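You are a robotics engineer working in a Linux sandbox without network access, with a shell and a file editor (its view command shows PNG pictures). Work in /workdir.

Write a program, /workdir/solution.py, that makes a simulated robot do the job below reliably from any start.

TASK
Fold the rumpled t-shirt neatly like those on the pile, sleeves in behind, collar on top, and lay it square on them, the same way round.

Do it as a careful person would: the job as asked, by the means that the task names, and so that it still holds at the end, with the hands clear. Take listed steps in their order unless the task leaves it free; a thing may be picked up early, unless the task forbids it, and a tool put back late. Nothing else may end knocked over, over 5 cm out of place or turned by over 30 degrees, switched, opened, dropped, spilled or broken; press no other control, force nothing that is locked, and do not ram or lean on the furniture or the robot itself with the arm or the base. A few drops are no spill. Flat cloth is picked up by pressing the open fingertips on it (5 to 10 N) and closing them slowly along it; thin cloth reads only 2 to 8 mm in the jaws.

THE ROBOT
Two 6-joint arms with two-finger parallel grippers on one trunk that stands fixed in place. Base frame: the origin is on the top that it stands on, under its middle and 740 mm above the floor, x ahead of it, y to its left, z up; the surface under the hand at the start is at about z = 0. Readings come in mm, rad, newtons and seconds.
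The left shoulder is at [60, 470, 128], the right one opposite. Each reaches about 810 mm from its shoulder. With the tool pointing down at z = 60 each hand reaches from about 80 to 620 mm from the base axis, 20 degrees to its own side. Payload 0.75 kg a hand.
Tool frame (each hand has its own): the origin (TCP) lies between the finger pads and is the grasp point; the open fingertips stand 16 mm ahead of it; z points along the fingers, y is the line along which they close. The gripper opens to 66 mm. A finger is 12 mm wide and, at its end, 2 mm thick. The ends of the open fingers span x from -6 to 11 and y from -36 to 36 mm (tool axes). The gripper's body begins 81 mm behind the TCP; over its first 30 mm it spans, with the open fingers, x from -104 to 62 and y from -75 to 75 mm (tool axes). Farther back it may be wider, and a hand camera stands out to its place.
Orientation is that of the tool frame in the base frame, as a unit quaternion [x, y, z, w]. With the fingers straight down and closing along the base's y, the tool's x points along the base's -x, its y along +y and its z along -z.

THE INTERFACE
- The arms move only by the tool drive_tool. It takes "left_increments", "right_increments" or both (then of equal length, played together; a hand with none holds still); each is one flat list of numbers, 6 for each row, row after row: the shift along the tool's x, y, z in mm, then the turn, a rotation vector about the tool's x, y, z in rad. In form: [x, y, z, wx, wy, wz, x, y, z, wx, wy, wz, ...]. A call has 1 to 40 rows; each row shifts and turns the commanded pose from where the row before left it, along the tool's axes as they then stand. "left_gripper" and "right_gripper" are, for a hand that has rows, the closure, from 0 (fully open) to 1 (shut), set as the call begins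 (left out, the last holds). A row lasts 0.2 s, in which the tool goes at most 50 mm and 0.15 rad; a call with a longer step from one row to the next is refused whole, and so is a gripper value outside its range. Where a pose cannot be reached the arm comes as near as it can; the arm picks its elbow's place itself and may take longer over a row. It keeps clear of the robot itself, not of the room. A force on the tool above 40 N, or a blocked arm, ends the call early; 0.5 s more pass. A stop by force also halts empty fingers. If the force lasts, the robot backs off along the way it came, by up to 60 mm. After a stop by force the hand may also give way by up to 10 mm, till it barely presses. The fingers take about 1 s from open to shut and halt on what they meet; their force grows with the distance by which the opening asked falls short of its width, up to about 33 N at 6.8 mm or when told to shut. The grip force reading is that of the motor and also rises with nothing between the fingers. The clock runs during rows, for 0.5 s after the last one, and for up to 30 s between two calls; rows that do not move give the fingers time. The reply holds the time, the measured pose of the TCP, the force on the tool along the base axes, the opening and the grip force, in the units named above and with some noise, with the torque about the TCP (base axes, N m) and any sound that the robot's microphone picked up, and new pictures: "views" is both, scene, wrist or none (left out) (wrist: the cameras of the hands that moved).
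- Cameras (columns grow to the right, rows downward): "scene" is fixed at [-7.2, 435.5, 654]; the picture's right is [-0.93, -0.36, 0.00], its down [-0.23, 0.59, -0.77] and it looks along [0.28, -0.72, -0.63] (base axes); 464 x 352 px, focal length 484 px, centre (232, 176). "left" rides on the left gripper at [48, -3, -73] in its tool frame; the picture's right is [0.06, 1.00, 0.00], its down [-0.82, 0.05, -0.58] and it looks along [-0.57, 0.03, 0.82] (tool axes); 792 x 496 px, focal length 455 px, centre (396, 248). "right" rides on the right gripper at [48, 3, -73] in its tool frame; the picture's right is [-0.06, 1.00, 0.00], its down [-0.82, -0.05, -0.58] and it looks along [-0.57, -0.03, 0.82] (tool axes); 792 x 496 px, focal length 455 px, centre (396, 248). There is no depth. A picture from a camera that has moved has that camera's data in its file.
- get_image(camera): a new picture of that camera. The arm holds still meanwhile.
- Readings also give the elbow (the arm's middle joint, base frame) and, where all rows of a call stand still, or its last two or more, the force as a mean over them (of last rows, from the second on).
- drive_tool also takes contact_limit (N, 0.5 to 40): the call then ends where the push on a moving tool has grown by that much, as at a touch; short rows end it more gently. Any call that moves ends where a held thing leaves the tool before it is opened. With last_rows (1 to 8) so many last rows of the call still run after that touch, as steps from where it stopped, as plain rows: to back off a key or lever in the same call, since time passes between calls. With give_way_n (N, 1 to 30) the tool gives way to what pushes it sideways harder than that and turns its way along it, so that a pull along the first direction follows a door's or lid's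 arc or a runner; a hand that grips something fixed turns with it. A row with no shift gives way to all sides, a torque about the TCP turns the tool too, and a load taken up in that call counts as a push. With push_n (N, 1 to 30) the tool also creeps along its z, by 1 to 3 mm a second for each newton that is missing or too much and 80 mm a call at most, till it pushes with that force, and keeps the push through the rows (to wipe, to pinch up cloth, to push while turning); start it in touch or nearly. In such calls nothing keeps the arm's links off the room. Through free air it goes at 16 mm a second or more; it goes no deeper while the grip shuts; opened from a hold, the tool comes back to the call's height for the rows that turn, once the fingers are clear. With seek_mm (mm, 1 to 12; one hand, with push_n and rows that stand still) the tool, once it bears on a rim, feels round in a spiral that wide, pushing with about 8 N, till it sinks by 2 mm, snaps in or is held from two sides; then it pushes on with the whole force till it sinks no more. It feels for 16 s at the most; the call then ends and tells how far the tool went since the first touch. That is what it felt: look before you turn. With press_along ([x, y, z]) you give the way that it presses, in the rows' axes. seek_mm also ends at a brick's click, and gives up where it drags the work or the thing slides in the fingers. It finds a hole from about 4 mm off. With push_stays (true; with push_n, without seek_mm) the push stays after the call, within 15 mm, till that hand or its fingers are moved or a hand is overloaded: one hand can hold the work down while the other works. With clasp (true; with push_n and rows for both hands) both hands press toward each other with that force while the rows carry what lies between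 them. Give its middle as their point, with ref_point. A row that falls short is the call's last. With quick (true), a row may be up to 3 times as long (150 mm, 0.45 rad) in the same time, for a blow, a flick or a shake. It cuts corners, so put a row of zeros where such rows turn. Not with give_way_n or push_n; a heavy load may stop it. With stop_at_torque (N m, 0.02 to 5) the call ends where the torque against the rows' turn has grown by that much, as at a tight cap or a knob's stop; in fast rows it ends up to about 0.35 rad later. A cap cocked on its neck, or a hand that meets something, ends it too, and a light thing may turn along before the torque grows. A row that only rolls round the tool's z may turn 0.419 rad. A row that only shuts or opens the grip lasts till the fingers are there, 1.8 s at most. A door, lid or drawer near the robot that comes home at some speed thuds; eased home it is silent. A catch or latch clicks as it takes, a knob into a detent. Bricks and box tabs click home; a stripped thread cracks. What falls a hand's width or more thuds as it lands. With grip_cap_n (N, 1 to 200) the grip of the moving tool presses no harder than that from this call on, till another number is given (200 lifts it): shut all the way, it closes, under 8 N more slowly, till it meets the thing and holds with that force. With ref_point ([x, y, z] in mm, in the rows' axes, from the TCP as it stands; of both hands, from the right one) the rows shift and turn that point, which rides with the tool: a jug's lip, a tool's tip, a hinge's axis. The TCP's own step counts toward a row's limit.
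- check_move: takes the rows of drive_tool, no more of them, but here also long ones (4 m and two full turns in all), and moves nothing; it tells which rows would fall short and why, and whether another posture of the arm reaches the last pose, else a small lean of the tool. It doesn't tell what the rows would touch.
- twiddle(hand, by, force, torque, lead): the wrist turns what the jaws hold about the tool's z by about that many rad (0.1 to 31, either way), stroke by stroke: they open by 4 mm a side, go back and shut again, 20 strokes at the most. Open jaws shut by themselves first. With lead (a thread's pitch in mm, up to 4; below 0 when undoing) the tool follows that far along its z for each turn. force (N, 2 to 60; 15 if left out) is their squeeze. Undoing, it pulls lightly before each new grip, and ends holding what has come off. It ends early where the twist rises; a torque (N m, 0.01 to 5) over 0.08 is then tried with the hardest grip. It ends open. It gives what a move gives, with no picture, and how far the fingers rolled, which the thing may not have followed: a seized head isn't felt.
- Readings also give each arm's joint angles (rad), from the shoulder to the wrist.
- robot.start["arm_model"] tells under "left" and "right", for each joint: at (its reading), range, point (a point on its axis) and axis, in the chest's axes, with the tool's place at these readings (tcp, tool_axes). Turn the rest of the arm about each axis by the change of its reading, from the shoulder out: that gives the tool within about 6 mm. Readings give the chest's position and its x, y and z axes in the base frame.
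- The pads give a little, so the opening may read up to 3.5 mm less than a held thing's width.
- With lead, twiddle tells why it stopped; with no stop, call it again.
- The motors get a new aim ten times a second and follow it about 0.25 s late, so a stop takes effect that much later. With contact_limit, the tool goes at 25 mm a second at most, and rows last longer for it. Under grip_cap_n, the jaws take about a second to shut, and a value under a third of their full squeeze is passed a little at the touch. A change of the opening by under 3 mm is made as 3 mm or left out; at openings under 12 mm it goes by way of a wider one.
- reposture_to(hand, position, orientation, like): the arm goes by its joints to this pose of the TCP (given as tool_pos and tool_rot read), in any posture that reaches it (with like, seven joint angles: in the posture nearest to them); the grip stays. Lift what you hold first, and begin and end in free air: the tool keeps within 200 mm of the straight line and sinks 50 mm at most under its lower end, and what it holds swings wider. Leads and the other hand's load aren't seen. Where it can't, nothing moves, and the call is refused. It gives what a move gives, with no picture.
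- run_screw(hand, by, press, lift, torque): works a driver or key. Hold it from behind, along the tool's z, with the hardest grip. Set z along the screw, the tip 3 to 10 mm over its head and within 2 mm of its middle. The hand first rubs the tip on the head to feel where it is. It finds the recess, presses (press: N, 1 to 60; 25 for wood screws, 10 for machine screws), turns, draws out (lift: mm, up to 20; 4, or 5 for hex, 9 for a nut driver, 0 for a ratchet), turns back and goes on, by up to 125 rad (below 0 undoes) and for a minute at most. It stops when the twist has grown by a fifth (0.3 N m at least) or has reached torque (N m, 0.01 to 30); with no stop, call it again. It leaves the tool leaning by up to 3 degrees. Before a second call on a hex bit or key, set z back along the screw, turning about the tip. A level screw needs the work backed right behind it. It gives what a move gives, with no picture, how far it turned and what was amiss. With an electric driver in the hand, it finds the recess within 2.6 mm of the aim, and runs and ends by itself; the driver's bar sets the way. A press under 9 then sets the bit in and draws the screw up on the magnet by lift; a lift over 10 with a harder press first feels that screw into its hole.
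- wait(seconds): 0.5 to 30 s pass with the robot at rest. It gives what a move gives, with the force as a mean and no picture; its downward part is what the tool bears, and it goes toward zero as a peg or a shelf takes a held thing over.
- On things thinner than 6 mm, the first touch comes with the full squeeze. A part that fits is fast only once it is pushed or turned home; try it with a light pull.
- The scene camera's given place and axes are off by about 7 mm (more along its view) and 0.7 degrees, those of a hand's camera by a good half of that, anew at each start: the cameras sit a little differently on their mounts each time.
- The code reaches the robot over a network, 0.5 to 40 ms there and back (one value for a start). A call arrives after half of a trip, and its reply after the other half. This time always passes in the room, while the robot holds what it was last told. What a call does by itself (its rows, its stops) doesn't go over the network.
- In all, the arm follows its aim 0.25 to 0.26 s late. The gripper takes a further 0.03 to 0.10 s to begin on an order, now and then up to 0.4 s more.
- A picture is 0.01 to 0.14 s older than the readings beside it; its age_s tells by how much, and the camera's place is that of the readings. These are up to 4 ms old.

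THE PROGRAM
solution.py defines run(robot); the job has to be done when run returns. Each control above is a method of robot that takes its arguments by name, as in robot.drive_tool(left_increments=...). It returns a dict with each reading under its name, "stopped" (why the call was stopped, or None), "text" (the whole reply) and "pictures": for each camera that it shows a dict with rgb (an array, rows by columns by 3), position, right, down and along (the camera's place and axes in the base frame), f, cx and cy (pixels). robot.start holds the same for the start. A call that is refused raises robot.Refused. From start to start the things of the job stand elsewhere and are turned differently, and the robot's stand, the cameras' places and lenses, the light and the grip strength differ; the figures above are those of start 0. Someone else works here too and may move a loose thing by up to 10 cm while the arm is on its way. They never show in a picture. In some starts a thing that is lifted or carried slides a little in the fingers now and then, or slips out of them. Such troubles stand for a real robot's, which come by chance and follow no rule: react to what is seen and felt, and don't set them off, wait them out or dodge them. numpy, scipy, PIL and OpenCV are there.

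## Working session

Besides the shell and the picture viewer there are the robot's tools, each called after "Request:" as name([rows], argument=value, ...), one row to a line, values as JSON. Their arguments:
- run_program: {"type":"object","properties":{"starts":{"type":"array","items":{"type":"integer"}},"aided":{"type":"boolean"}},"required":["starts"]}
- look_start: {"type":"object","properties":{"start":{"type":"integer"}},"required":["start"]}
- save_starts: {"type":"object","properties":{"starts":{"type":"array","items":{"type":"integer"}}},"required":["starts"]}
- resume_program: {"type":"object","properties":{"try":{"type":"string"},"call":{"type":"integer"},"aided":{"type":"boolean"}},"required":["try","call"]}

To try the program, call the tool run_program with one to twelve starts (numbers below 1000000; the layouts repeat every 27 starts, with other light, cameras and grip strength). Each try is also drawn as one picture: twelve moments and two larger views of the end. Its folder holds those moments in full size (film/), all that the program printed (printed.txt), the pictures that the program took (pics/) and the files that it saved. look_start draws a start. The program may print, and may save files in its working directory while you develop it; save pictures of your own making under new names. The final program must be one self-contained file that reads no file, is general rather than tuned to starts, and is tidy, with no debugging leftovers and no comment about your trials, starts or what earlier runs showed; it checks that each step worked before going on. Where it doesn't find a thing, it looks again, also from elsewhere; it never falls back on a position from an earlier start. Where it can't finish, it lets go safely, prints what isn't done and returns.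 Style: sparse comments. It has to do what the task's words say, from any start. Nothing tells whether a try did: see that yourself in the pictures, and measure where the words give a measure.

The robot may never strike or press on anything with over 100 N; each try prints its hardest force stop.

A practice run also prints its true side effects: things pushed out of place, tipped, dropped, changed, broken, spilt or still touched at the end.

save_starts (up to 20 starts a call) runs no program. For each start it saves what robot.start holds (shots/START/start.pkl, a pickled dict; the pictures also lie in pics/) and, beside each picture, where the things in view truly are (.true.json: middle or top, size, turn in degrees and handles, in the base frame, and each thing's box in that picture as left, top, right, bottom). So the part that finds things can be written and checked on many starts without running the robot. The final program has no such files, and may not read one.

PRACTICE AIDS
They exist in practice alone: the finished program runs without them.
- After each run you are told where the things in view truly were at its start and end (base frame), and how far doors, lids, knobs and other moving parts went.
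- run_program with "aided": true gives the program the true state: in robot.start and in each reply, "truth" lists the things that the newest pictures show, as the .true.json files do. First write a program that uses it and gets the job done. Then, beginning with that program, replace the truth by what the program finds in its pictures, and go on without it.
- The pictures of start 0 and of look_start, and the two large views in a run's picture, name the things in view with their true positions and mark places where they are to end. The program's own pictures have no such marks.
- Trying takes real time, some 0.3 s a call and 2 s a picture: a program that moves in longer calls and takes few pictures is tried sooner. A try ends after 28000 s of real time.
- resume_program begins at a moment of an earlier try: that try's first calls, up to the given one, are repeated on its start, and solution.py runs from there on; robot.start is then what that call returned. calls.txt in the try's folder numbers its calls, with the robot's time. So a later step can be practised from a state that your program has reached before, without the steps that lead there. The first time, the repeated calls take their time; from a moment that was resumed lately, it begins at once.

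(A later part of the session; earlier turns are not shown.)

```bash
cd /workdir && cat src/job.py
```

```text
class Job(Hands):
    def find(self, area=None):
        area = area or Slab((self.wall - 250, 220.0), QUARTER, 520, 460, 4.0)
        self.look(area)
        mask = self.shirt(area.top)
        if mask is None:
            raise Trouble("the shirt is not to be seen")
        return mask

    def clear_of_pile(self, near, far):
        """The least y at which the table is free between two values of x."""
        edge = along_edges(self.pile.corners(15), 20)
        return max([-200.0, *edge[(edge[:, 0] > near) & (edge[:, 0] < far), 1]])

    def draw_out(self, mask, tip=None):
        """Lifts the shirt by a tip and trails it out; its far tip is then a corner, and both are laid down taut."""
        left, right = self.arms
        middle = GRID[mask].mean(0)
        if tip is None:
            xy, ridge = tip_toward(mask, lambda e: np.linalg.norm(e - middle, axis=1) + 0.2 * (e - middle) @ ray(-0.7), 20)
        else:
            xy, ridge = tip_toward(mask, lambda e: -np.linalg.norm(e - tip, axis=1), 20)
        dump('tip', self.views, mask, [xy], [self.pile.corners()])
        turn = wrap(1.2 - ridge)
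        steps = self.plan({left: [mark(place, z, ridge + share * turn) for place, z, share in (
            (xy, 0, 0), (xy, 190, 0), ((320, 100), 570, 0.3), ((255, 10), 545, 0.5), ((262, 30), 490, 0.6),
            ((365, 290), 240, 1), ((460, 535), 35, 1))]})
        self.travel({right: self.overhead(right, np.array([350.0, -300.0]), 480)})
        if not (self.pinch(steps[0]) and self.carry(steps[1:])):
            return self.set_down()
        for inset in (18, 26):
            self.shoot({right: self.overhead(right, np.array([310, 180]))})
            mask, held = self.shirt(), left.mark()
            xy, ridge = tip_toward(mask, lambda e: np.linalg.norm(e - held[:2], axis=1), inset)
            span, turn = min(np.linalg.norm(xy - held[:2]) + 7 + inset, 490), wrap(-QUARTER - ridge)
            dump('laid', self.views, mask, [xy, held]); log('span', span)
            ways = {left: [held], right: [mark(xy, 0, ridge)]}
            for x, y, z, slew in ((320, 200, 185, -0.2), (270, 150, 385, -0.25), (240, 160, 295, -0.3), (360, 190, 155, -0.15), (470, 210, 12, 0)):
                half = ray(QUARTER + slew) * span / 2
                ways[left].append(mark((x, y) + half, z, held[3] + 0.3 + slew))
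                ways[right].append(mark((x, y) - half, z, ridge + turn + slew))
            steps = self.plan(ways)
            if self.pinch(steps[0]):
                return self.release() if self.carry(steps[1:]) else self.set_down()
            self.holding = {right}
            self.release()
            self.holding = {left}
        self.set_down()

    def lay_flat(self, grips, across, span, seam, way, lean=0.0):
        """Hangs the shirt from a point at its top and one at its hem, and draws it down on the table, collar to the left.

        The grips lie so far across from the shirt's middle line; way is the sense along x in which it is drawn."""
        turn = wrap(QUARTER - seam)
        centre = min(410.0, self.wall - across[0] - 35) if way > 0 else self.wall - 305
        y = max(15.0, self.clear_of_pile(centre - 160, centre + 160) + 30)
        drop = across[0] + 245
        ways = {arm: [mark(xy, 0, seam), mark(xy, 120, seam)] for arm, xy in zip(self.arms, grips)}
        for x, z, share in ((-60, drop + 10, 0.5), (max(-272, 85 - centre) if way > 0 else -272, drop, -0.5), (-175, drop - 85, 0.2),
                            (across[0] - 35, 32, 0.8), (across[0], 7, 1)):
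            lead = share * (across[0] - across[1])
            back = (-way * lean * (z < 40), 0)
            ways[self.left].append(mark((centre + way * x, y + math.sqrt(span ** 2 - lead ** 2)), z, seam + turn, back))
            ways[self.right].append(mark((centre + way * (x - lead), y), z, seam + turn, back))
        log('lay flat', across, span, turn, way)
        return self.handle(ways)

    def hang_by_cuff(self, side):
        """Lays the shirt out on its back by a cuff and the hem's corner below it."""
        hem, cuff, seam, out = side
        grips = cuff - 14 * out - 13 * seam, hem - 13 * out + 15 * seam
        dump('side', self.views, None, grips)
        span = np.clip(np.linalg.norm(grips[0] - grips[1]) + 12, 290, 305)
        return self.lay_flat(grips, (221, 142), span, heading(seam), np.sign(out @ normal(seam)) * (-1 if self.print is None else 1))

    def hang_by_shoulder(self, shirt, side):
        """Lays the shirt out smooth on its back by a shoulder and the hem's corner below it."""
        out = side * normal(shirt.axis)
        grips = (shirt.on_edge(side * SHOULDER, side * COLLAR, 12) - 22 * shirt.axis - 4 * out,
                 shirt.on_edge(side * HEM, -side * HEM, 22) + 16 * shirt.axis)
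        dump('shoulder', self.views, None, grips, [shirt.corners])
        return self.lay_flat(grips, (120, 133), 358, heading(shirt.axis), side * (-1 if self.print is None else 1))

    def spread(self, mask):
        """Gets the shirt to lie flat on its back; returns it and a side that lies true."""
        for _ in range(10):
            shirt = Shirt(mask)
            worst = {side: shirt.strain[[COLLAR, -COLLAR, side * SHOULDER, side * HEM]].max() for side in (1, -1)}
            log('shirt', *np.round([shirt.cover, shirt.misfit, shirt.length, shirt.width(HEM), heading(shirt.axis), worst[1], worst[-1]], 2), self.print is not None, shirt.has_sleeve(1), shirt.has_sleeve(-1))
            dump('look', self.views, mask, [], [shirt.corners] if shirt.cover > 0.7 else [])
            open_ = shirt.cover > 0.78 and shirt.misfit < 14 and shirt.strain[[COLLAR, -COLLAR, HEM, -HEM]].mean() < 45
            true = worst[1] < (22 if shirt.has_sleeve(-1) else 35) and shirt.has_sleeve(1)
            if shirt.cover > 0.93 and true and shirt.misfit < 4 and shirt.length > 412 and self.print is not None and shirt.axis[1] > 0.8:
                return shirt
            sides = find_sides(mask) if shirt.cover > 0.45 else []
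            doubt = {k: shirt.strain[k * HEM] + 0.5 * shirt.strain[k * SHOULDER] - 60 * shirt.has_sleeve(k) + 12 * k * (self.print is not None) for k in (1, -1)}
            moves = [(self.hang_by_shoulder, shirt, side) for side in sorted(doubt, key=doubt.get) if open_]
            moves += [(self.hang_by_cuff, side) for side in sorted(sides, key=lambda side: side[3][0])]
            for move, *arguments in moves:
                try:
                    move(*arguments)
                    break
                except Trouble as error:
                    log('no side hold', error)
            else:
                self.draw_out(mask, sides[0][1] if sides else None)
            mask = self.find()
        raise Trouble("the shirt does not lie flat")

    def fold_first(self, shirt):
        """Lifts the shirt along the far side's fold, so that this side drops behind, and lays it down on its front."""
        upper, lower = self.pile.width / 2 + 9, self.pile.width / 2 - 3
        shoulder = shirt.on_edge(COLLAR, SHOULDER, (upper - HALF[-1, 0]) * 1.17) - 22 * shirt.axis
        hem = shirt.on_edge(HEM, -HEM, HALF[0, 0] - lower) + 16 * shirt.axis
        dump('line', self.views, shirt.mask, [shoulder, hem], [shirt.corners]); log('line', np.linalg.norm(shoulder - hem))
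        return self.lay_flat((shoulder, hem), (upper, lower), 376, heading(shoulder - hem), -1, 0.6)

    def fold_second(self, mask):
        """Lays the other side over the back, by its cuff and its hem's corner."""
        edge, axis = outline(mask), ray(QUARTER)
        for _ in range(2):
            along, across = GRID[mask] @ axis, GRID[mask] @ normal(axis)
            rows = np.array([(a, across[np.abs(along - a) < 5].min()) for a in np.linspace(along.min() + 40, along.max() - 70, 12)])
            slope, crease = np.polyfit(*rows.T, 1)
            crooked = np.abs(rows[:, 1] - slope * rows[:, 0] - crease).max()
            out, axis = normal(axis), unit(axis + slope * normal(axis))
        cuff = edge[np.argmax(edge @ (out + 0.35 * axis))] - 11 * out - 17 * axis
        hem = edge[np.argmax(edge @ (out - axis))] - 12 * out + 15 * axis
        ways = {}
        for arm, xy, width, end in ((self.left, cuff, self.pile.width - 6, 36), (self.right, hem, self.pile.width - 8, 27)):
            flap = xy @ out - (crease + slope * xy @ axis) - width
            log('flap', arm.name, flap, 'crooked', crooked)
            ways[arm] = [mark(xy - (flap - 16) * (1 - math.cos(s)) * out, 0.68 * flap * math.sin(s) + end * math.sqrt(s / math.pi), heading(axis), 0.75 * s / math.pi * out)
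                         for s in np.linspace(0, math.pi, 7)]
        dump('half', self.views, mask, [cuff, hem, ways[self.left][-1], ways[self.right][-1]])
        return self.handle(ways, 32, 24)

    def find_strip(self, mask, axis):
        """The rectangle of a shirt whose sides are folded in."""
        points = GRID[mask]
        for _ in range(3):
            along, across = points @ axis, points @ normal(axis)
            rows = np.array([(a, row.min(), row.max()) for a in np.linspace(along.min() + 30, along.max() - 55, 14)
                             for row in [across[np.abs(along - a) < 5]]])
            turned, axis = axis, unit(axis + np.polyfit(rows[:, 0], rows[:, 1:].mean(1), 1)[0] * normal(axis))
        middle, width = np.median(rows[:, 1:].mean(1)), np.median(rows[:, 2] - rows[:, 1]) + CELL
        start = np.median([along[np.abs(across - middle - c) < 5].min() for c in np.linspace(-0.3, 0.3, 7) * width])
        end = np.percentile(along, 99.8)
        log('rows', np.round(rows[:, 2] - rows[:, 1]).astype(int).tolist())
        return Slab(turned * (start + end) / 2 + normal(turned) * middle, heading(turned), end - start, width)

    def strip_place(self):
        """Where both hands can reach both ends of the shirt once its sides are folded in."""
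        strip = Slab((min(335.0, self.wall - 250), 100.0), 2.85, LENGTH, self.pile.width)
        while self.pile.outside(along_edges(strip.corners(), 12)).min() < 40:
            strip.centre[1] += 5
        return strip

    def turn_strip(self, mask, strip, place):
        """Slides the strip round by its two ends."""
        local = strip.local(GRID[mask])
        spine = local[np.abs(local[:, 1]) < 7, 0]
        ways = {}
        for arm, along, pull in ((self.left, spine.max() - 15, -4), (self.right, spine.min() + 15, 4)):
            ways[arm] = [mark(strip.place(along), 0, strip.yaw + QUARTER)]
            for share, z in ((0, 22), (0.25, 24), (0.5, 24), (0.75, 24), (1, 22), (1, 10)):
                slab = Slab(strip.centre + share * (place.centre - strip.centre), strip.yaw + share * wrap(place.yaw - strip.yaw), 0, 0)
                ways[arm].append(mark(slab.place(along + pull), z, slab.yaw + QUARTER))
        dump('strip', self.views, mask, [way[0] for way in ways.values()], [strip.corners()], z=10.0); log('strip', strip.length, strip.width, strip.yaw, strip.centre)
        return self.handle(ways, 36, 30)

    def edges(self, mask, slab, along, inset):
        """How far to the left of the slab's middle line each hand takes the edge on its own side."""
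        local = slab.local(GRID[mask])
        row = local[np.abs(local[:, 0] - along) < 10, 1]
        sides = np.percentile(row, 99.5) - inset, np.percentile(row, 0.5) + inset
        return dict(zip(self.arms, sides if math.cos(slab.yaw) > 0 else sides[::-1]))

    def fold_across(self, mask, strip):
        """Takes the shoulders by both edges and turns them over on to the hem."""
        top, bottom = strip.length / 2, -strip.length / 2
        start, end, ways = top - 55, bottom + 27, {}
        sides = self.edges(mask, strip, start, 12)
        for arm, across in sides.items():
            inwards = arm.side * ray(strip.yaw + QUARTER)
            ways[arm] = [mark(strip.place(start, across), 6, strip.yaw, 0.2 * inwards)]
            for share in np.linspace(0, 1, 10)[1:]:
                s = share * math.pi
                ways[arm].append(mark(strip.place(start + (end - start) * (1 - math.cos(s)) / 2, across - share * np.mean(list(sides.values()))) - 3 * inwards,
                                      0.4 * (start - end) * math.sin(s) + 12 + 26 * share, strip.yaw + arm.side * s, 0.75 * inwards))
        dump('turned', self.views, mask, [way[k] for way in ways.values() for k in (0, -1)], [strip.corners()], z=10.0); log('strip', strip.length, strip.width, strip.yaw, strip.centre)
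        steps = self.plan(ways)
        log('steps', *[np.round(np.r_[s[self.left], s[self.right]], 2).tolist() for s in (steps[0], steps[len(steps) // 2], steps[-1])])
        half = len(steps) * 2 // 3
        ok = self.pinch(steps[0], 42, 10) and self.carry(steps[1:half], 30, views='scene') and self.carry(steps[half:], 25)
        self.release(32) if ok else self.set_down()

    def stack(self, mask, packet, under, hem):
        """Takes the packet by both edges at the shoulders, all layers together, and lays it on the pile."""
        pile = self.pile
        slant, inset = VARY('slant', (0.1, 0.22)), VARY('inset', (12, 20))
        along = min(packet.length / 2 - 55, packet.local(hem)[0] - 28)
        outer, lower = self.edges(mask, packet, along, 0), self.edges(under, packet, along, 0)
        sides = {arm: arm.side * (min(arm.side * outer[arm], arm.side * lower[arm]) - inset) for arm in self.arms}
        high = pile.top + 175

        def held(slab, along, z, lean=0.7, pull=3.0):
            return {arm: mark(slab.place(along, sides[arm] + arm.side * pull), z, slab.yaw, -arm.side * lean * ray(slab.yaw + QUARTER))
                    for arm in self.arms}

        first = self.nearest([held(pile, short - packet.length / 2, high) for short in range(24, 100, 12)])
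        last = self.nearest([held(pile, along - short, pile.top + 32) for short in range(0, 60, 8)])
        start, end = (pile.local(step[self.left][:2])[0] for step in (first, last))
        midway = Slab((packet.centre + pile.centre) / 2, (packet.yaw + pile.yaw) / 2, 0, 0)
        path = [held(packet, along, 8, slant, 0), held(packet, along - 3, 50, 0.5), held(packet, along - 20, 100), held(packet, along - 80, high),
                held(midway, 0, high), first, held(pile, start + 15, pile.top + 125), held(pile, end - 22, pile.top + 72), held(pile, end + 3, pile.top + 50), last]
        dump('packet', self.views, mask, list(path[0].values()), [packet.corners(), outline(under)], z=20.0)
        log('packet', packet.length, packet.width, packet.yaw, 'along', along, 'outer', *outer.values(), 'lower', *lower.values()); log('lay from', start, 'to', end)
        steps = self.plan({arm: [step[arm] for step in path] for arm in self.arms})
        log('steps', *[np.round(np.r_[s[self.left], s[self.right]], 2).tolist() for s in (steps[0], steps[-5], steps[-1])])
        lift = min(i for i, step in enumerate(steps) if step[self.left][2] > 99) + 1
        over = max(i for i, step in enumerate(steps) if step[self.left][2] > high - 1) + 1
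        ok = (self.pinch(steps[0], 2 * inset + 26, 10) and self.carry(steps[1:lift], 25, views='both') and self.carry(steps[lift:over], 35, views='scene')
              and self.carry(steps[over:], 22, views='scene'))
        self.release(40) if ok else self.set_down()
        return ok

    def run(self):
        self.survey()
        self.fold_first(self.spread(self.shirt()))
        self.fold_second(self.find())
        mask, place = self.find(Slab((self.wall - 290, 210.0), QUARTER, 500, 300, 10.0)), self.strip_place()
        self.turn_strip(mask, self.find_strip(mask, ray(QUARTER)), place)
        under = self.find(Slab(place.centre, place.yaw, 490, 260, 10.0))
        strip = self.find_strip(under, ray(place.yaw))
        self.fold_across(under, strip)
        mask = self.find(Slab(strip.place(-120), strip.yaw, 280, 260, 20.0))
        self.stack(mask, self.find_strip(mask, -ray(strip.yaw)), under, strip.place(-strip.length / 2))
        self.look(Slab(self.pile.centre, self.pile.yaw, 300, 260, self.pile.top + 20))
        dump('done', self.views, None, [], [self.pile.corners()], z=self.pile.top + 18)
        log('pile', self.pile.centre, self.pile.yaw, self.pile.length, self.pile.width, self.pile.top)
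        self.travel({arm: self.parked(arm) for arm in self.arms})
```

```bash
cd /workdir && cat src/hands.py && cat src/debug.py
```

```text
def between(steps, spacing):
    """The steps, each a mark for every hand, with more put in so that no hand goes farther than the spacing."""
    out = steps[:1]
    for a, b in zip(steps, steps[1:]):
        n = 1 + int(max(np.linalg.norm((b[arm] - a[arm]) * (1, 1, 1, 120, 120, 120)) for arm in a) / spacing)
        out += [{arm: a[arm] + (b[arm] - a[arm]) * k / n for arm in a} for k in range(1, n + 1)]
    return out


class Hands(Rig):
    """Looking, pinching, carrying and letting go."""

    def __init__(self, robot):
        super().__init__(robot)
        self.arms = (self.left, self.right)
        self.wall, self.pile, self.views, self.mask, self.print = None, None, [], None, None
        self.holding = set()

    def other(self, arm):
        return self.right if arm is self.left else self.left

    def travel(self, goals, **options):
        """Takes empty hands to poses in free air, by way of places farther apart if they would meet."""
        def drawn_back(arm, pose):
            away = max(0.0, min(120.0, np.linalg.norm(pose[0][:2] - arm.shoulder[:2]) - 330))
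            return pose[0] + at(-away * ray(arm.bearing(pose[0])), 20), pose[1]

        def route(arm, leave, arrive):
            here = (arm.p, arm.R)
            if arm not in goals:
                return [here, here]
            stops = [here] + [drawn_back(arm, here)] * leave + [drawn_back(arm, goals[arm])] * arrive + [goals[arm]]
            return [pose for a, b in zip(stops, stops[1:]) for pose in arm.swing(a, b)]

        best = -10.0, None
        for leave, arrive in ((0, 0), (0, 1), (1, 0), (1, 1)):
            paths = {arm: route(arm, leave, arrive) for arm in self.arms}
            even = [resample(way, np.linspace(0, len(way) - 1, 25)) for way in paths.values()]
            gaps = [gap(dict(zip(paths, poses))) for poses in zip(*even)]
            best = max(best, (min(gaps), paths), key=lambda option: option[0])
            if min(gaps) > min(30, gaps[0] - 3, gaps[-1] - 3):
                break
        if best[1] is None:
            raise Trouble("the hands are in each other's way")
        log('gap', best[0], leave, arrive) if best[0] < 12 else None
        return self.move({arm: best[1][arm] for arm in goals}, step=80, turn=0.25, quick=True, **options)

    def overhead(self, arm, xy, height=520.0, back=40.0):
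        """A pose from which the hand's camera, rolled to the top, looks down on xy."""
        bearing = -arm.side * min(-arm.side * arm.bearing(xy), arm.SWING - 0.04)
        reach = np.linalg.norm(xy - arm.shoulder[:2])
        for back, roll in itertools.product(np.arange(back, 500.0, 20.0), (2.92, 2.8)):
            lean = 0.6 + math.atan2(back - 40, height + 90)
            pose = (at(arm.shoulder[:2] + (reach - back) * ray(bearing), height),
                    tool_axes(bearing + roll * arm.side, lean, bearing))
            if arm.reaches(*pose):
                return pose
        return self.parked(arm)

    def upright(self, arm, xy, z):
        return pose_of(settle({arm: mark(xy, z, arm.bearing(xy))})[0][arm])

    def parked(self, arm):
        bearing = -0.1 * arm.side
        return at(arm.shoulder[:2] + 330 * ray(bearing), 400), tool_axes(bearing + 2.92 * arm.side, 0.6, bearing)

    def shoot(self, goals):
        self.travel(goals, rest=2, grip=0.0, views="wrist")
        self.views = [View(self.last["pictures"][arm.name], arm) for arm in goals]
        return self.views

    def survey(self):
        """Looks over the table with both hands and sets the cameras right by the marks on it."""
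        views = [View(self.robot.start["pictures"]["scene"])]
        self.travel({arm: self.parked(arm) for arm in self.arms})
        for left, right in (((400, 330, 500), (250, -30, 520)), ((330, 170, 520), (300, -230, 520)),
                            ((250, -20, 520), (420, -380, 480))):
            views += self.shoot({arm: self.overhead(arm, np.array(spot[:2]), spot[2])
                                 for arm, spot in zip(self.arms, (left, right))})
        self.travel({arm: self.overhead(arm, np.array([380, 300 * arm.side]), 400) for arm in self.arms})
        for left, right in (((300, 260, 265), (330, -60, 185)), ((330, 80, 185), (300, -260, 265))):
            views += self.shoot({arm: self.upright(arm, spot[:2], spot[2]) for arm, spot in zip(self.arms, (left, right))})
        for arm in self.arms:
            own = [view for view in views if view.arm is arm]
            arm.view, arm.fingers = own[-1], find_fingers(own)
            arm.blind = grown(np.pad(arm.fingers[1:-1, 1:-1], 1, constant_values=True), 12)
        for view in views:
            view.sort()
        calibrate(views, self.arms)
        self.wall = self.left.wall = self.right.wall = find_wall(views)
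        self.note_pile(find_pile(views, self.wall))
        self.views = views

    def note_pile(self, pile):
        self.pile = self.left.pile = self.right.pile = pile

    def sight(self, arm, pose, points):
        """The hand's camera at the pose, and how steeply it would look on each point: 0 if not at all."""
        view = copy.copy(arm.view)
        view.q = arm.joints(*pose) - arm.error[:6]
        view.aim(arm.error)
        column, row = np.clip(view.pixels(points), 0, np.array(arm.blind.shape[::-1]) - 1).astype(int).T
        rays = view.place - points
        return view.place, rays[:, 2] / np.linalg.norm(rays, axis=1) * ~arm.blind[row, column]

    def look(self, area):
        """Takes a picture by each hand, from the poses that show the area best."""
        points = np.array([at(area.place(a * area.length, b * area.width), area.top)
                           for a, b in itertools.product(np.linspace(-0.5, 0.5, 5), repeat=2)])
        options = []
        for arm in self.arms:
            poses = [self.overhead(arm, area.centre + shift, height, back) for shift in itertools.product((-90, 0, 90), repeat=2)
                     for height, back in ((500, 40), (500, 140), (500, 240), (400, 40))]
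            options.append([(pose, arm.balls(*pose), *self.sight(arm, pose, points)) for pose in poses])

        def worth(pair):
            steep = [own[3] * ~hides(other[1], own[2], points) for own, other in (pair, pair[::-1])]
            room = gap({arm: option[0] for arm, option in zip(self.arms, pair)})
            best, second = np.max(steep, axis=0), np.min(steep, axis=0)
            return best.mean() + 0.3 * second.mean() + 2 * (best > 0).mean() + min(room - 60, 0) / 50

        best = max(itertools.product(*options), key=worth)
        log('look', worth(best), *[np.round(option[2]) for option in best], [''.join(' LRB'[int(l > 0) + 2 * int(r > 0)] for l, r in zip(best[0][3][i:i + 5], best[1][3][i:i + 5])) for i in range(0, 25, 5)])
        return self.shoot({arm: option[0] for arm, option in zip(self.arms, best)})

    def shirt(self, z=4.0):
        """Where the last pictures show the shirt on the table."""
        cloth, table, vivid = (np.zeros(SHAPE, bool) for _ in range(3))
        corners = self.pile.corners(10)
        for view in self.views:
            shadow = view.ground(view.pixels([at(c, self.pile.top) for c in corners]), z)
            hidden = filled(cv2.convexHull(np.vstack([shadow, corners]).astype(np.float32))[:, 0])
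            cloth |= view.plan(view.cloth, z) & ~hidden
            vivid |= view.plan(view.print, z) & ~hidden
            table |= view.plan(view.table, z)
        mask = grown(grown((cloth | vivid) & ~table & (GRID[..., 0] < self.wall - 8), 2), -2)
        parts = blobs(grown(grown(ndimage.binary_fill_holes(mask), -2), 2), 2000)
        if not parts:
            return None
        self.mask = parts[0]
        self.print = grown(grown(self.mask, 40), -40) & ~grown(cloth, 1)
        self.print = next((part for part in blobs(grown(grown(self.print, -3), 4), 300) if (part & vivid).sum() > 200), None)
        if self.print is not None:
            self.mask = ndimage.binary_fill_holes(self.mask | self.print & hull_of(self.mask))
        return self.mask

    def plan(self, ways):
        """Steps that the arms can follow. A way starts with its pinch, whose yaw is the heading of the ridge it raises."""
        steps = between([dict(zip(ways, marks)) for marks in zip(*ways.values())], 110)

        def turned(step, rolls):
            return {arm: step[arm] + (0, 0, 0, roll, 0, 0) for arm, roll in zip(ways, rolls)}

        def rolls_of(arm):
            ridge, bearing = ways[arm][0][3], arm.bearing(ways[arm][0])
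            return [0.0] if arm in self.holding else [bearing - ridge + wrap(ridge + k - bearing) for k in (0, math.pi)]

        options, trouble = [], None
        for rolls in itertools.product(*map(rolls_of, ways)):
            try:
                first = settle(turned(steps[0], rolls), level=True)
                options.append((first[2] + settle(turned(steps[-1], rolls))[2], rolls, first))
            except Trouble as error:
                trouble = error
        for _, rolls, first in sorted(options, key=lambda option: option[0]):
            try:
                path = [first]
                for step in steps[1:]:
                    path.append(settle(turned(step, rolls), path[-1][1]))
                return [step[0] for step in path]
            except Trouble as error:
                trouble = error
        raise trouble

    def nearest(self, steps):
        """The first of the steps that the hands can reach, with their fingers either way round."""
        for step in steps:
            try:
                settle({arm: m + (0, 0, 0, wrap(2 * (m[3] - arm.bearing(m))) / 2 + arm.bearing(m) - m[3], 0, 0) for arm, m in step.items()})
                return step
            except Trouble as error:
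                trouble = error
        raise trouble

    def pinch(self, marks, opening=36.0, force=6.0):
        """Presses the open fingertips on the cloth and closes them along it. True if every hand holds some."""
        above = settle({arm: m + (0, 0, 70, 0, 0, 0) for arm, m in marks.items()})[0]
        arms = [arm for arm in marks if arm not in self.holding]
        self.travel({arm: pose_of(above[arm]) for arm in arms}, grip=1 - opening / 66)
        self.holding |= set(arms)
        for inset in (0, 8):
            poses = {arm: pose_of(marks[arm] + np.r_[inset * inward(self.mask, marks[arm][:2]), 0, 0, 0, 0]) for arm in arms}
            self.move({arm: [(p - 8 * R[:, 2], R)] for arm, (p, R) in poses.items()}, step=35)
            for rows in (5, 2, 3, 3):
                heights = [arm.pos[2] for arm in arms]
                self.hold(arms, rows, push_n=force)
                if rows < 5 and all(z - arm.pos[2] < 1.5 for z, arm in zip(heights, arms)):
                    break
            self.hold(arms, 2, push_n=force, grip=1.0)
            arms = [arm for arm in arms if arm.width < 0.6]
            if not arms or inset:
                break
            log('missed', [arm.name for arm in arms])
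            self.move({arm: [(arm.p - 35 * arm.R[:, 2], arm.R)] for arm in arms}, step=35)
            self.hold(arms, 1, grip=1 - opening / 66)
        return self.holds()

    def holds(self):
        return all(arm.width > 0.6 for arm in self.holding)

    def carry(self, steps, step=45.0, **options):
        """Follows the steps from where the hands are, past any that fall short. True if they still hold the cloth."""
        fine = between([{arm: arm.mark() for arm in steps[0]}] + list(steps), 35)[1:]
        while fine:
            paths = {arm: [pose_of(marks[arm]) for marks in fine] for arm in steps[0]}
            if self.move(paths, step=step, turn=0.14, **options):
                break
            if self.last["stopped"]:
                return False
            apart = sum(np.linalg.norm([p - arm.pos for p, _ in way], axis=1) for arm, way in paths.items())
            fine = fine[np.argmin(apart) + 2:]
        return self.holds()

    def release(self, opening=28.0):
        arms, self.holding = list(self.holding), set()
        self.hold(arms, 1, grip=1 - opening / 66)
        steps = [settle({arm: arm.mark() + np.r_[up * UP - back * arm.R[:, 2], 0, 0, 0] for arm in arms})[0]
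                 for up, back in ((12, 20), (70, 45))]
        self.carry(steps)

    def set_down(self):
        """Lowers whatever the hands still hold on to the table and lets go."""
        loaded = [arm for arm in self.holding if arm.width > 0.6 and arm.p[2] > 90]
        if len(loaded) == 1:
            arm = loaded[0]
            self.holding = {arm}
            self.travel({self.other(arm): self.parked(self.other(arm))}, grip=0.0)
        if loaded:
            marks = {arm: arm.mark() for arm in loaded}
            middle = np.mean([m[:2] for m in marks.values()], axis=0)
            goal = np.array([350.0, 280.0 if loaded == [self.left] else 120.0])
            ways = {arm: [m, mark(m[:2] + (goal - middle) / 2, m[2], m[3]), mark(m[:2] + goal - middle, 40, m[3])]
                    for arm, m in marks.items()}
            self.carry(self.plan(ways)[1:])
        self.release()

    def handle(self, ways, opening=36.0, step=45.0, loose=28.0):
        """Pinches, carries and lets go. True if the cloth was held all the way."""
        steps = self.plan(ways)
        if self.pinch(steps[0], opening) and self.carry(steps[1:], step):
            self.release(loose)
            return True
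        self.set_down()
        return False


import time as _time, traceback as _tb
_log = []; _now = [0.0]; _V = [0]; _chosen = {}
def log(*a):
    line = f'[{_now[0]:.0f}] ' + ' '.join(str(round(float(x), 2)) if isinstance(x, (float, np.floating)) else str(x) for x in a)
    open('log.txt', 'a').write(line + '\n')
def VARY(name, options):
    if name not in _chosen:
        k = _V[0]
        for n in _chosen.values(): k //= n[1]
        _chosen[name] = (options[k % len(options)], len(options)); log('VARY', name, _chosen[name][0])
    return _chosen[name][0]
class TimeUp(BaseException): pass
class Logged:
    CAP = 300
    def __init__(self, robot):
        self.r = robot; self.start = robot.start; self.Refused = robot.Refused; self.n = 0; self.truth = robot.start.get('truth')
    def __getattr__(self, name):
        f = getattr(self.r, name)
        def g(**kw):
            if _now[0] > self.CAP: raise TimeUp()
            r = f(**kw); self.n += 1; _now[0] = r.get('t', _now[0])
            extra = {k[:12]: v for k, v in r.items() if 'reach' in k or 'sound' in k or 'heard' in k}
            if name == 'drive_tool':
                s = ''
                for h in ('left', 'right'):
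                    if h + '_increments' in kw:
                        n = len(kw[h + '_increments']) // 6
                        s += f" {h[0].upper()}{np.round(r[h + '_tool_pos']).astype(int).tolist()} w{r[h + '_gripper_width']} Fz{r[h + '_force'][2]}"
                log(f"{'!!' if r['stopped'] or extra else '  '}#{self.n} n{n}{s}", r['stopped'] or '', extra or '')
            for t in r.get('truth') or []:
                if 'own_corners' in t: log('    truth', [[int(v) for v in c] for c in t['own_corners']], 'neck', t['neck'], 'open', t['lies_open'], 'top', t['top_z'], {k: v for k, v in t.items() if k not in ('name', 'centre', 'top_z', 'own_corners', 'lies_open', 'neck', 'box')} or '')
            return r
        return g
_later = []
def dump(*a, **kw):
    _later.append((a, kw))
def _dump(k0, name, views, mask=None, pts=(), polys=(), z=4.0):
    acc = np.zeros(SHAPE + (3,), np.float32); w = np.zeros(SHAPE, np.float32)
    for v in views:
        ok = np.ones(v.rgb.shape[:2], bool) if not v.arm or v.arm.fingers is None else ~v.arm.fingers
        k = v.plan(ok, z) * (0.02 + 0.98 * v.plan(v.cloth | v.table | v.print, z)) * (1 if v.arm else 0.05)
        k = k / (1 + (np.linalg.norm(GRID - v.place[:2], axis=2) / 150) ** 4)
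        acc += v.plan(v.rgb, z) * k[..., None]; w += k
    im = np.ascontiguousarray((acc / (w[..., None] + 1e-9))[..., ::-1].astype(np.uint8))
    c = lambda p: tuple(int(round(x)) for x in ((np.asarray(p)[:2] - ORIGIN) / CELL)[::-1])
    if mask is not None: im[grown(mask, 1) & ~mask] = (0, 255, 0)
    for poly in polys: cv2.polylines(im, [np.array([c(p) for p in poly])], True, (255, 255, 255), 1)
    for p in pts: cv2.circle(im, c(p), 2, (255, 0, 0), -1)
    for x in range(0, 700, 100):
        for y in range(-500, 700, 100): cv2.circle(im, c((x, y)), 1, (255, 255, 255) if x and y else (0, 255, 255), -1)
    cv2.imwrite(f'd{k0:02d}_{name}.png', im[::-1, ::-1])
    if mask is not None: cv2.imwrite(f'm{k0:02d}_{name}.png', mask.astype(np.uint8) * 255)
def flush():
    for k, (a, kw) in enumerate(_later): _dump(k, *a, **kw)
def layout(robot):
    key = {0: [336, 113, 230, 314, -164, 268], 1: [272, 318, 353, 395, -470, 204], 2: [323, 266, 279, 352, -46, 228], 3: [375, 335, 231, 289, -20, 229], 4: [329, 259, 230, 288, -38, 274], 5: [342, 96, 229, 265, -119, 285], 6: [287, 427, 261, 396, -469, 204], 7: [327, 385, 293, 396, -470, 204], 8: [362, 331, 232, 290, -16, 228], 9: [333, 122, 229, 310, -171, 230], 10: [305, 327, 298, 289, -21, 229], 11: [343, 87, 229, 315, -161, 230], 12: [382, 284, 231, 350, -54, 228], 13: [300, 292, 323, 351, -46, 228], 14: [262, 327, 349, 396, -469, 205], 15: [360, 381, 302, 396, -470, 204], 16: [272, 228, 309, 290, -16, 228], 17: [396, 383, 282, 288, -26, 229], 18: [291, 301, 339, 290, -9, 228], 19: [292, 443, 312, 396, -470, 204], 20: [345, 83, 229, 313, -166, 230], 21: [290, 302, 334, 350, -58, 228], 22: [296, 340, 308, 396, -470, 205], 23: [299, 293, 314, 287, -46, 273], 24: [337, 315, 282, 290, -5, 228], 25: [321, 373, 337, 396, -470, 205], 26: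 [340, 100, 229, 323, -145, 230]}
    p = np.r_[robot.start['left_tool_pos'], robot.start['right_tool_pos']]
    return min(key, key=lambda k: np.linalg.norm(p - key[k]))
import pickle as _pk
_states = {}
_take = Rig.play
def _play(self, *a, **kw):
    r = _take(self, *a, **kw)
    _states[self.robot.n] = {arm.name: (arm.p, arm.R, arm.closure) for arm in self.arms}
    return r
Rig.play = _play
def save(job):
    _pk.dump(dict(states=_states, arms={arm.name: (arm.error, None if arm.fingers is None else np.packbits(arm.fingers)) for arm in job.arms}, wall=job.wall, pile=job.pile and vars(job.pile),
                  start={k: job.robot.start[k] for k in ('arm_model', 'chest position')}, V=_V[0]), open('state.pkl', 'wb'))
def run(robot):
    _V[0] = layout(robot); log('layout', _V[0])
    job = Job(Logged(robot))
    try: job.run()
    except BaseException as e: log('ENDED', _tb.format_exc()); print('ended', type(e).__name__, e)
    finally: save(job); flush()
```

```bash
cd /workdir && cat src/vision.py src/shape.py
```

```text
CELL = 2.0
ORIGIN = np.array([-40.0, -560.0])
SHAPE = (345, 610)
GRID = np.stack(np.meshgrid(*[ORIGIN[k] + CELL * np.arange(SHAPE[k]) for k in (0, 1)], indexing="ij"), -1)


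def disc(radius):
    return cv2.getStructuringElement(cv2.MORPH_ELLIPSE, (2 * int(radius) + 1,) * 2)


def grown(mask, radius):
    change = cv2.dilate if radius > 0 else cv2.erode
    return change(mask.astype(np.uint8), disc(abs(radius))) > 0


def blobs(mask, least=1):
    """The connected parts of a mask, the largest first."""
    _, labels, stats, _ = cv2.connectedComponentsWithStats(mask.astype(np.uint8))
    areas = stats[1:, cv2.CC_STAT_AREA]
    return [labels == k + 1 for k in np.argsort(-areas) if areas[k] >= least]


def outline(mask):
    contour = max(cv2.findContours(mask.astype(np.uint8), cv2.RETR_EXTERNAL, cv2.CHAIN_APPROX_NONE)[0], key=len)
    return ORIGIN + CELL * contour[:, 0, ::-1]


def filled(points):
    mask = np.zeros(SHAPE, np.uint8)
    cells = (np.asarray(points) - ORIGIN) / CELL
    cv2.fillPoly(mask, [np.round(cells[:, ::-1] * 16).astype(np.int32)], 1, shift=4)
    return mask > 0


def hull_of(mask):
    return filled(cv2.convexHull(GRID[mask].astype(np.float32))[:, 0])


def inward(mask, xy):
    """The way from a point toward the cloth around it."""
    near = GRID[mask & (np.linalg.norm(GRID - xy, axis=2) < 50)]
    return unit(near.mean(0) - xy) if len(near) else np.zeros(2)


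def sample(field, points):
    cells = (np.asarray(points, float) - ORIGIN) / CELL
    return ndimage.map_coordinates(field.astype(np.float32), np.moveaxis(np.atleast_2d(cells), -1, 0),
                                   order=1, mode="nearest")


def depth_in(mask):
    """Distance from the mask's edge in mm, positive inside."""
    inside, outside = (cv2.distanceTransform(m.astype(np.uint8), cv2.DIST_L2, 5) for m in (mask, ~mask))
    return CELL * np.where(mask, inside - 0.5, 0.5 - outside)


class View:
    """A picture with its camera, its pixels sorted into table, cloth and print."""

    def __init__(self, picture, arm=None):
        self.rgb = np.ascontiguousarray(picture["rgb"])
        self.f, self.centre = picture["f"], np.array([picture["cx"], picture["cy"]], float)
        self.told = (np.array(picture["position"], float),
                     np.column_stack([picture["right"], picture["down"], picture["along"]]).astype(float))
        self.arm = arm
        if arm:
            p, R = arm.reading
            self.q = arm.joints(p, R)
            self.mount = (R.T @ (self.told[0] - p), R.T @ self.told[1])
        self.aim(arm.error if arm else np.zeros(6))
        self.sort()

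    def aim(self, error):
        shift, turn = error[-6:-3], Rot.from_rotvec(error[-3:]).as_matrix()
        if self.arm:
            p, R = self.arm.pose(self.q + error[:6])
            self.place, self.axes = p + R @ (self.mount[0] + shift), R @ turn @ self.mount[1]
        else:
            self.place, self.axes = self.told[0] + shift, turn @ self.told[1]

    def sort(self):
        r, g, b = np.moveaxis(np.log(cv2.GaussianBlur(self.rgb.astype(np.float32), (0, 0), 1.0) + 6), -1, 0)
        warm, green, light = r - b, g - (r + b) / 2, np.exp(np.maximum(np.maximum(r, g), b))
        free = ~self.arm.fingers if self.arm and self.arm.fingers is not None else np.ones(r.shape, bool)
        self.cloth = free & (warm > 0.55) & (r - g > 0.12) & (green > -0.08) & (light > 62)
        vivid = free & ((green > 0.3) & (warm < 0.2) | (green < -0.3) & (warm < 0.7)) & (light > 70)
        self.print = grown(grown(vivid, -2), 2)
        self.table = free & (warm < -0.12) & (light > 45) & ~self.print

    def pixels(self, points):
        d = (np.asarray(points, float) - self.place) @ self.axes
        return self.centre + self.f * d[..., :2] / np.maximum(d[..., 2:], 1e-3)

    def ground(self, pixels, z=0.0):
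        pixels = np.asarray(pixels, float)
        d = np.concatenate([(pixels - self.centre) / self.f, np.ones(pixels.shape[:-1] + (1,))], -1) @ self.axes.T
        return (self.place + d * ((z - self.place[2]) / d[..., 2:]))[..., :2]

    def plan(self, image, z=0.0):
        """The image as it would lie on the level z, on the grid."""
        lens = np.array([[self.f, 0, self.centre[0] - 0.5], [0, self.f, self.centre[1] - 0.5], [0, 0, 1]])
        cells = np.column_stack([[0, CELL, 0], [CELL, 0, 0], at(ORIGIN, z) - self.place])
        out = cv2.warpPerspective(image.astype(np.float32), lens @ self.axes.T @ cells, SHAPE[::-1],
                                  flags=cv2.INTER_LINEAR | cv2.WARP_INVERSE_MAP)
        return out > 0.5 if image.dtype == bool else out

    def specks(self):
        """Marks on the table: rows of x, y, pixel column, pixel row and colour."""
        bare = grown(grown(self.table, 5), -9) & ~grown(ndimage.binary_fill_holes(grown(self.cloth, 6)), 2)
        weight = self.plan(bare).astype(np.float32)
        blur = max(0.5, 0.3 * CELL * self.f / self.place[2])
        tone = np.log(self.plan(cv2.GaussianBlur(self.rgb, (0, 0), blur)) + 8) * weight[..., None]
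        fine, coarse = (cv2.GaussianBlur(tone, (0, 0), s) / (cv2.GaussianBlur(weight, (0, 0), s)[..., None] + 1e-4)
                        for s in (0.8, 3.0))
        detail = (fine - coarse) * weight[..., None]
        size = np.linalg.norm(detail, axis=2)
        grain = cv2.GaussianBlur(np.minimum(size, 0.06), (0, 0), 9) / (cv2.GaussianBlur(weight, (0, 0), 9) + 1e-4)
        peaks = (size == ndimage.maximum_filter(size, 5)) & (size > np.maximum(4 * grain, 0.04)) & grown(weight, -2)
        found = []
        for i, j in sorted(zip(*np.nonzero(peaks[3:-3, 3:-3])), key=lambda c: -size[c[0] + 3, c[1] + 3]):
            colour, peak = unit(detail[i + 3, j + 3]), size[i + 3, j + 3]
            spot = np.maximum(detail[i:i + 7, j:j + 7] @ colour / peak - 0.4, 0)
            if max(spot[[0, -1]].max(), spot[:, [0, -1]].max()) < 0.1:
                xy = ORIGIN + CELL * (np.array([i, j]) + ndimage.center_of_mass(spot))
                found.append([*xy, *self.pixels(at(xy, 0)), *colour])
        return np.array(found[:60]).reshape(-1, 7)


def same_specks(a, b):
    """Index pairs of the specks that a small shift and turn lay on each other."""
    za, zb = a[:, 0] + 1j * a[:, 1], b[:, 0] + 1j * b[:, 1]
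    i, j = np.nonzero((np.abs(za[:, None] - zb) < 95) & (a[:, 4:] @ b[:, 4:].T > 0.85))
    best = np.zeros(len(i), bool)
    for k in range(len(i)):
        da, db = za[i] - za[i[k]], zb[j] - zb[j[k]]
        turns = db[k:] / (da[k:] + 1e-9)
        turns = turns[(np.abs(da[k:]) > 30) & (np.abs(da[k:]) < 250) & (np.abs(turns - 1) < 0.2)]
        if len(turns):
            fits = np.abs(turns[:, None] * da - db) < 2.5 + 0.015 * np.abs(da)
            best = max(best, fits[np.argmax(fits.sum(1))], key=np.sum)
    i, j = i[best], j[best]
    return (i, j) if min(len(set(i)), len(set(j))) >= 6 else (i[:0], j[:0])


def calibrate(views, arms):
    """Finds the errors of the joints and cameras that make the views agree; returns the agreeing specks of each arm."""
    marks = [view.specks() for view in views]
    links = [(m, n, marks[m][i, 2:4], marks[n][j, 2:4]) for m in range(len(views)) for n in range(m)
             for i, j in [same_specks(marks[m], marks[n])] if len(i)]
    if not links:
        return [0] * len(arms)
    hand = np.r_[np.radians([1, 0.7, 0.7, 2.5, 2, 2]), [3.0] * 3, np.radians([0.35] * 3)]
    spread = np.r_[hand, hand, [5.0] * 3, np.radians([0.5] * 3)]
    part = {arms[0]: slice(0, 12), arms[1]: slice(12, 24), None: slice(24, 30)}

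    def gaps(x):
        for view in views:
            view.aim((x * spread)[part[view.arm]])
        return np.concatenate([views[m].ground(a) - views[n].ground(b) for m, n, a, b in links])

    def misfit(x, scale):
        apart = gaps(x)
        square = (apart ** 2).sum(1, keepdims=True) + 1e-9
        return np.r_[(apart * np.sqrt(np.log1p(square / scale ** 2) / square)).ravel(), x]

    x = np.zeros(30)
    for scale in (12.0, 4.0, 1.5):
        x = optimize.least_squares(misfit, x, args=(scale,), max_nfev=12).x
    agree = np.linalg.norm(gaps(x), axis=1) < 3
    for arm in arms:
        arm.correct((x * spread)[part[arm]])
    return [int((agree & np.concatenate([[arm in (views[m].arm, views[n].arm)] * len(a) for m, n, a, _ in links])).sum())
            for arm in arms]


def find_fingers(views):
    """The pixels of a hand's camera that its open fingers hide."""
    light = np.max([cv2.GaussianBlur(view.rgb[..., 2], (0, 0), 2) for view in views], axis=0)
    hidden = ~np.any([view.table & (view.rgb[..., 2] > 70) for view in views], axis=0) & (light < 110)
    hidden[:hidden.shape[0] // 6] = False
    return grown(grown(grown(hidden, -3), 18), -11)


def footprint(views, z=4.0, wall=1e3):
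    """Where all views that see the level z see cloth, and where none sees anything."""
    cloth = np.any([view.plan(view.cloth | view.print, z) for view in views], axis=0)
    table = np.any([view.plan(view.table, z) for view in views], axis=0)
    mask = grown(grown(cloth & ~table & (GRID[..., 0] < wall), 2), -2)
    return grown(grown(ndimage.binary_fill_holes(mask), -1), 1), ~cloth & ~table


def find_wall(views):
    """How far ahead the table ends."""
    table = np.any([view.plan(view.table) for view in views], axis=0)
    return float(np.percentile(np.where(table, GRID[..., 0], 0).max(0)[130:480], 40))


class Slab:
    """A flat rectangle: its middle, the heading of its collar end, its length, width and height."""

    def __init__(self, centre, yaw, length, width, top=0.0):
        self.centre, self.yaw, self.length, self.width, self.top = np.array(centre), yaw, length, width, top

    def place(self, along, across=0.0):
        return self.centre + along * ray(self.yaw) + across * ray(self.yaw + QUARTER)

    def local(self, points):
        return (np.asarray(points) - self.centre) @ rz(self.yaw)[:2, :2]

    def outside(self, points):
        return np.linalg.norm(np.maximum(np.abs(self.local(points)) - (self.length / 2, self.width / 2), 0), axis=-1)

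    def corners(self, margin=0.0):
        return np.array([self.place(a * (self.length / 2 + margin), b * (self.width / 2 + margin))
                         for a, b in ((1, 1), (1, -1), (-1, -1), (-1, 1))])


def fit_slab(mask, seed, yaw):
    """The rectangle that the edges of the mask around the seed follow."""
    slab = Slab(seed, yaw, 120.0, 120.0)
    steps = np.arange(0.0, 220.0)

    def reach(starts, way):
        inside = sample(mask, np.array(starts)[:, None] + steps[:, None] * ray(slab.yaw + way)) > 0.5
        return np.argmin(inside, axis=1)

    for _ in range(4):
        along = np.linspace(-0.38, 0.3, 25) * slab.length
        left, right = (reach([slab.place(a) for a in along], way) for way in (QUARTER, -QUARTER))
        pairs = [(i, j) for i in range(25) for j in range(i + 8, 25)]
        slope = np.median([(edge[j] - edge[i]) / (along[j] - along[i]) for edge in (left, -right) for i, j in pairs])
        starts = [slab.place(0, c) for c in np.linspace(-0.35, 0.35, 25) * slab.width]
        ahead, behind = np.percentile(reach(starts, 0), 85), np.percentile(reach(starts, math.pi), 70)
        left, right = np.median(left - slope * along), np.median(right + slope * along)
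        slab = Slab(slab.place((ahead - behind) / 2, (left - right) / 2), slab.yaw + math.atan(slope),
                    ahead + behind, left + right)
    return slab


def find_pile(views, wall, near=None):
    """The top shirt of the pile, found by its print, whose parallax also gives its height."""
    def marks(z):
        seen = np.sum([view.plan(view.print, z) for view in views], axis=0) * (GRID[..., 0] < wall - 10)
        return seen if near is None else seen * (np.linalg.norm(GRID - near, axis=2) < 230)

    parts = blobs(grown(grown(marks(40.0) > 0, 14), -14), 600)
    if not parts:
        return None
    area = grown(parts[0], 12)
    levels = np.arange(10.0, 96.0, 3.0)
    top = float(levels[np.argmax([(marks(z)[area] ** 2).sum() / marks(z)[area].sum() for z in levels])])
    points = GRID[(marks(top) > 0) & area]
    seed, (a, b), angle = cv2.minAreaRect(points.astype(np.float32))
    yaw = math.radians(angle) + (QUARTER if a > b else 0.0)
    mask = footprint(views, top, wall)[0] | filled(cv2.convexHull(points.astype(np.float32))[:, 0])
    slab = fit_slab(mask, seed, yaw)
    if slab.local(seed)[0] > 0:
        slab = fit_slab(mask, seed, yaw + math.pi)
    slab.yaw, slab.top = wrap(slab.yaw), top
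    return slab


def tip_toward(mask, score, inset=18.0):
    """A grip point just inside the outline's best-scoring point, and the heading in which that tip points."""
    edge = outline(mask)
    tip = edge[np.argmax(ndimage.gaussian_filter1d(score(edge), 2, mode="wrap"))]
    points = GRID[mask]
    way = unit(tip - points[np.linalg.norm(points - tip, axis=1) < 45].mean(0))
    return tip - inset * way, heading(way)


# Half of a flat t-shirt as (across, along from the hem): hem, armpit, cuff's corners, shoulder, collar's corner.
HALF = np.array([(155, 0), (160, 250), (195, 240), (235, 318), (135, 378), (57, 425)], float)
SLEEVELESS = np.array([(155, 0), (140, 250), (137, 290), (133, 335), (128, 382), (57, 425)], float)
PATTERNS = [np.vstack([[(0, 0)], right, [(0, 410)], left[::-1] * (-1, 1)])
            for right, left in ((HALF, HALF), (HALF, SLEEVELESS), (SLEEVELESS, HALF))]
LENGTH = HALF[-1, 1]
HEM, ARMPIT, UNDERARM, CUFF, SHOULDER, COLLAR, NECK = range(1, 8)


def normal(v):
    """The vector turned a quarter to the right."""
    return np.array([v[1], -v[0]])


def along_edges(corners, count):
    shares = (np.arange(count) / count)[None, :, None]
    return (corners[:, None] * (1 - shares) + np.roll(corners, -1, 0)[:, None] * shares).reshape(-1, 2)


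def distance_to(points, corners):
    edges = np.roll(corners, -1, 0) - corners
    d = points[:, None] - corners
    share = np.clip((d * edges).sum(2) / ((edges ** 2).sum(1) + 1e-9), 0, 1)
    return np.linalg.norm(d - share[..., None] * edges, axis=2).min(1)


class Shirt:
    """The pattern laid on an outline, first as it is, then bent to follow it."""

    def __init__(self, mask):
        depth, edge, middle = depth_in(mask), outline(mask)[::5], GRID[mask].mean(0)
        self.mask = mask

        def placed(pose, pattern):
            return pose[:2] + (pattern - (0, 205)) @ rz(math.pi / 2 - pose[2])[:2, :2]

        def gaps(corners):
            return np.r_[sample(depth, along_edges(corners, 6)), distance_to(edge, corners)]

        starts = sorted(((np.r_[middle, a], pattern) for a in np.arange(0, 6.28, 0.2) for pattern in PATTERNS),
                        key=lambda start: np.abs(gaps(placed(*start))).mean())
        fits = [(optimize.least_squares(lambda pose: gaps(placed(pose, pattern)), pose, loss="soft_l1", f_scale=5,
                                        x_scale=(1, 1, 0.005), max_nfev=15), pattern) for pose, pattern in starts[:6]]
        rigid, self.pattern = min(fits, key=lambda fit: fit[0].cost)
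        self.ideal = placed(rigid.x, self.pattern)
        self.cover = mask.sum() * CELL ** 2 / cv2.contourArea(self.pattern.astype(np.float32))

        def bent(x):
            shift = x.reshape(-1, 2)
            return np.r_[gaps(self.ideal + shift), 0.1 * x, 0.3 * (shift - np.roll(shift, 1, 0)).ravel()]

        x = optimize.least_squares(bent, np.zeros(self.pattern.size), loss="soft_l1", f_scale=5, max_nfev=15).x
        self.corners = self.ideal + x.reshape(-1, 2)
        self.misfit = float(np.sqrt((gaps(self.corners) ** 2).mean()))
        self.strain = np.linalg.norm(x.reshape(-1, 2), axis=1)
        self.hem = (self.corners[HEM] + self.corners[-HEM]) / 2
        self.top = (self.corners[COLLAR] + self.corners[-COLLAR]) / 2
        self.axis = unit(self.top - self.hem)
        self.length = float(np.linalg.norm(self.top - self.hem))

    def has_sleeve(self, side):
        return abs(self.pattern[side * CUFF, 0]) > HALF[0, 0]

    def on_edge(self, corner, toward, distance):
        """The point of the outline that lies so far from one corner toward another."""
        xy, edge = self.corners[corner] + distance * unit(self.corners[toward] - self.corners[corner]), outline(self.mask)
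        return edge[np.argmin(np.linalg.norm(edge - xy, axis=1))]

    def width(self, k):
        return float(np.linalg.norm(self.corners[k] - self.corners[-k]))


def find_sides(mask):
    """Side seams in the outline, the best first: hem corner, cuff's corner, heading of the seam, outward way."""
    edge = outline(mask)
    hull = np.sort(cv2.convexHull(edge.astype(np.float32), returnPoints=False).ravel())
    found = []
    for first, last in zip(hull, np.r_[hull[1:], hull[0] + len(edge)]):
        for start, end, way in ((first, last, 1), (last, first, -1)):
            run = edge[np.arange(start - 60 * way, end + 90 * way, way) % len(edge)]
            bay = run[60:-89]
            if len(bay) < 40:
                continue
            chord = unit(bay[-1] - bay[0])
            depth = np.abs((bay - bay[0]) @ normal(chord))
            notch = int(np.argmax(depth))
            seam = unit(bay[notch] - bay[0])
            out = normal(seam) * np.sign(normal(seam) @ chord)
            before = run[:60 + notch // 2]
            hem = before[np.argmax(before @ (0.8 * out - seam))]
            after = run[60 + notch:]
            cuff = after[np.argmax(after @ (out + 0.35 * seam))]
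            length, sleeve = np.linalg.norm(bay[notch] - hem), cuff - bay[notch]
            crooked = np.abs((bay[:notch + 1] - hem) @ normal(unit(bay[notch] - hem))).max()
            error = np.array([(length - 230) / 60, (sleeve @ out - 72) / 38, (sleeve @ seam - 62) / 48, crooked / 30])
            if depth[notch] > 35 and np.abs(error).max() < 1:
                found.append((np.linalg.norm(error), hem, cuff, unit(bay[notch] - hem), out))
    return [side[1:] for side in sorted(found, key=lambda side: side[0])]
```

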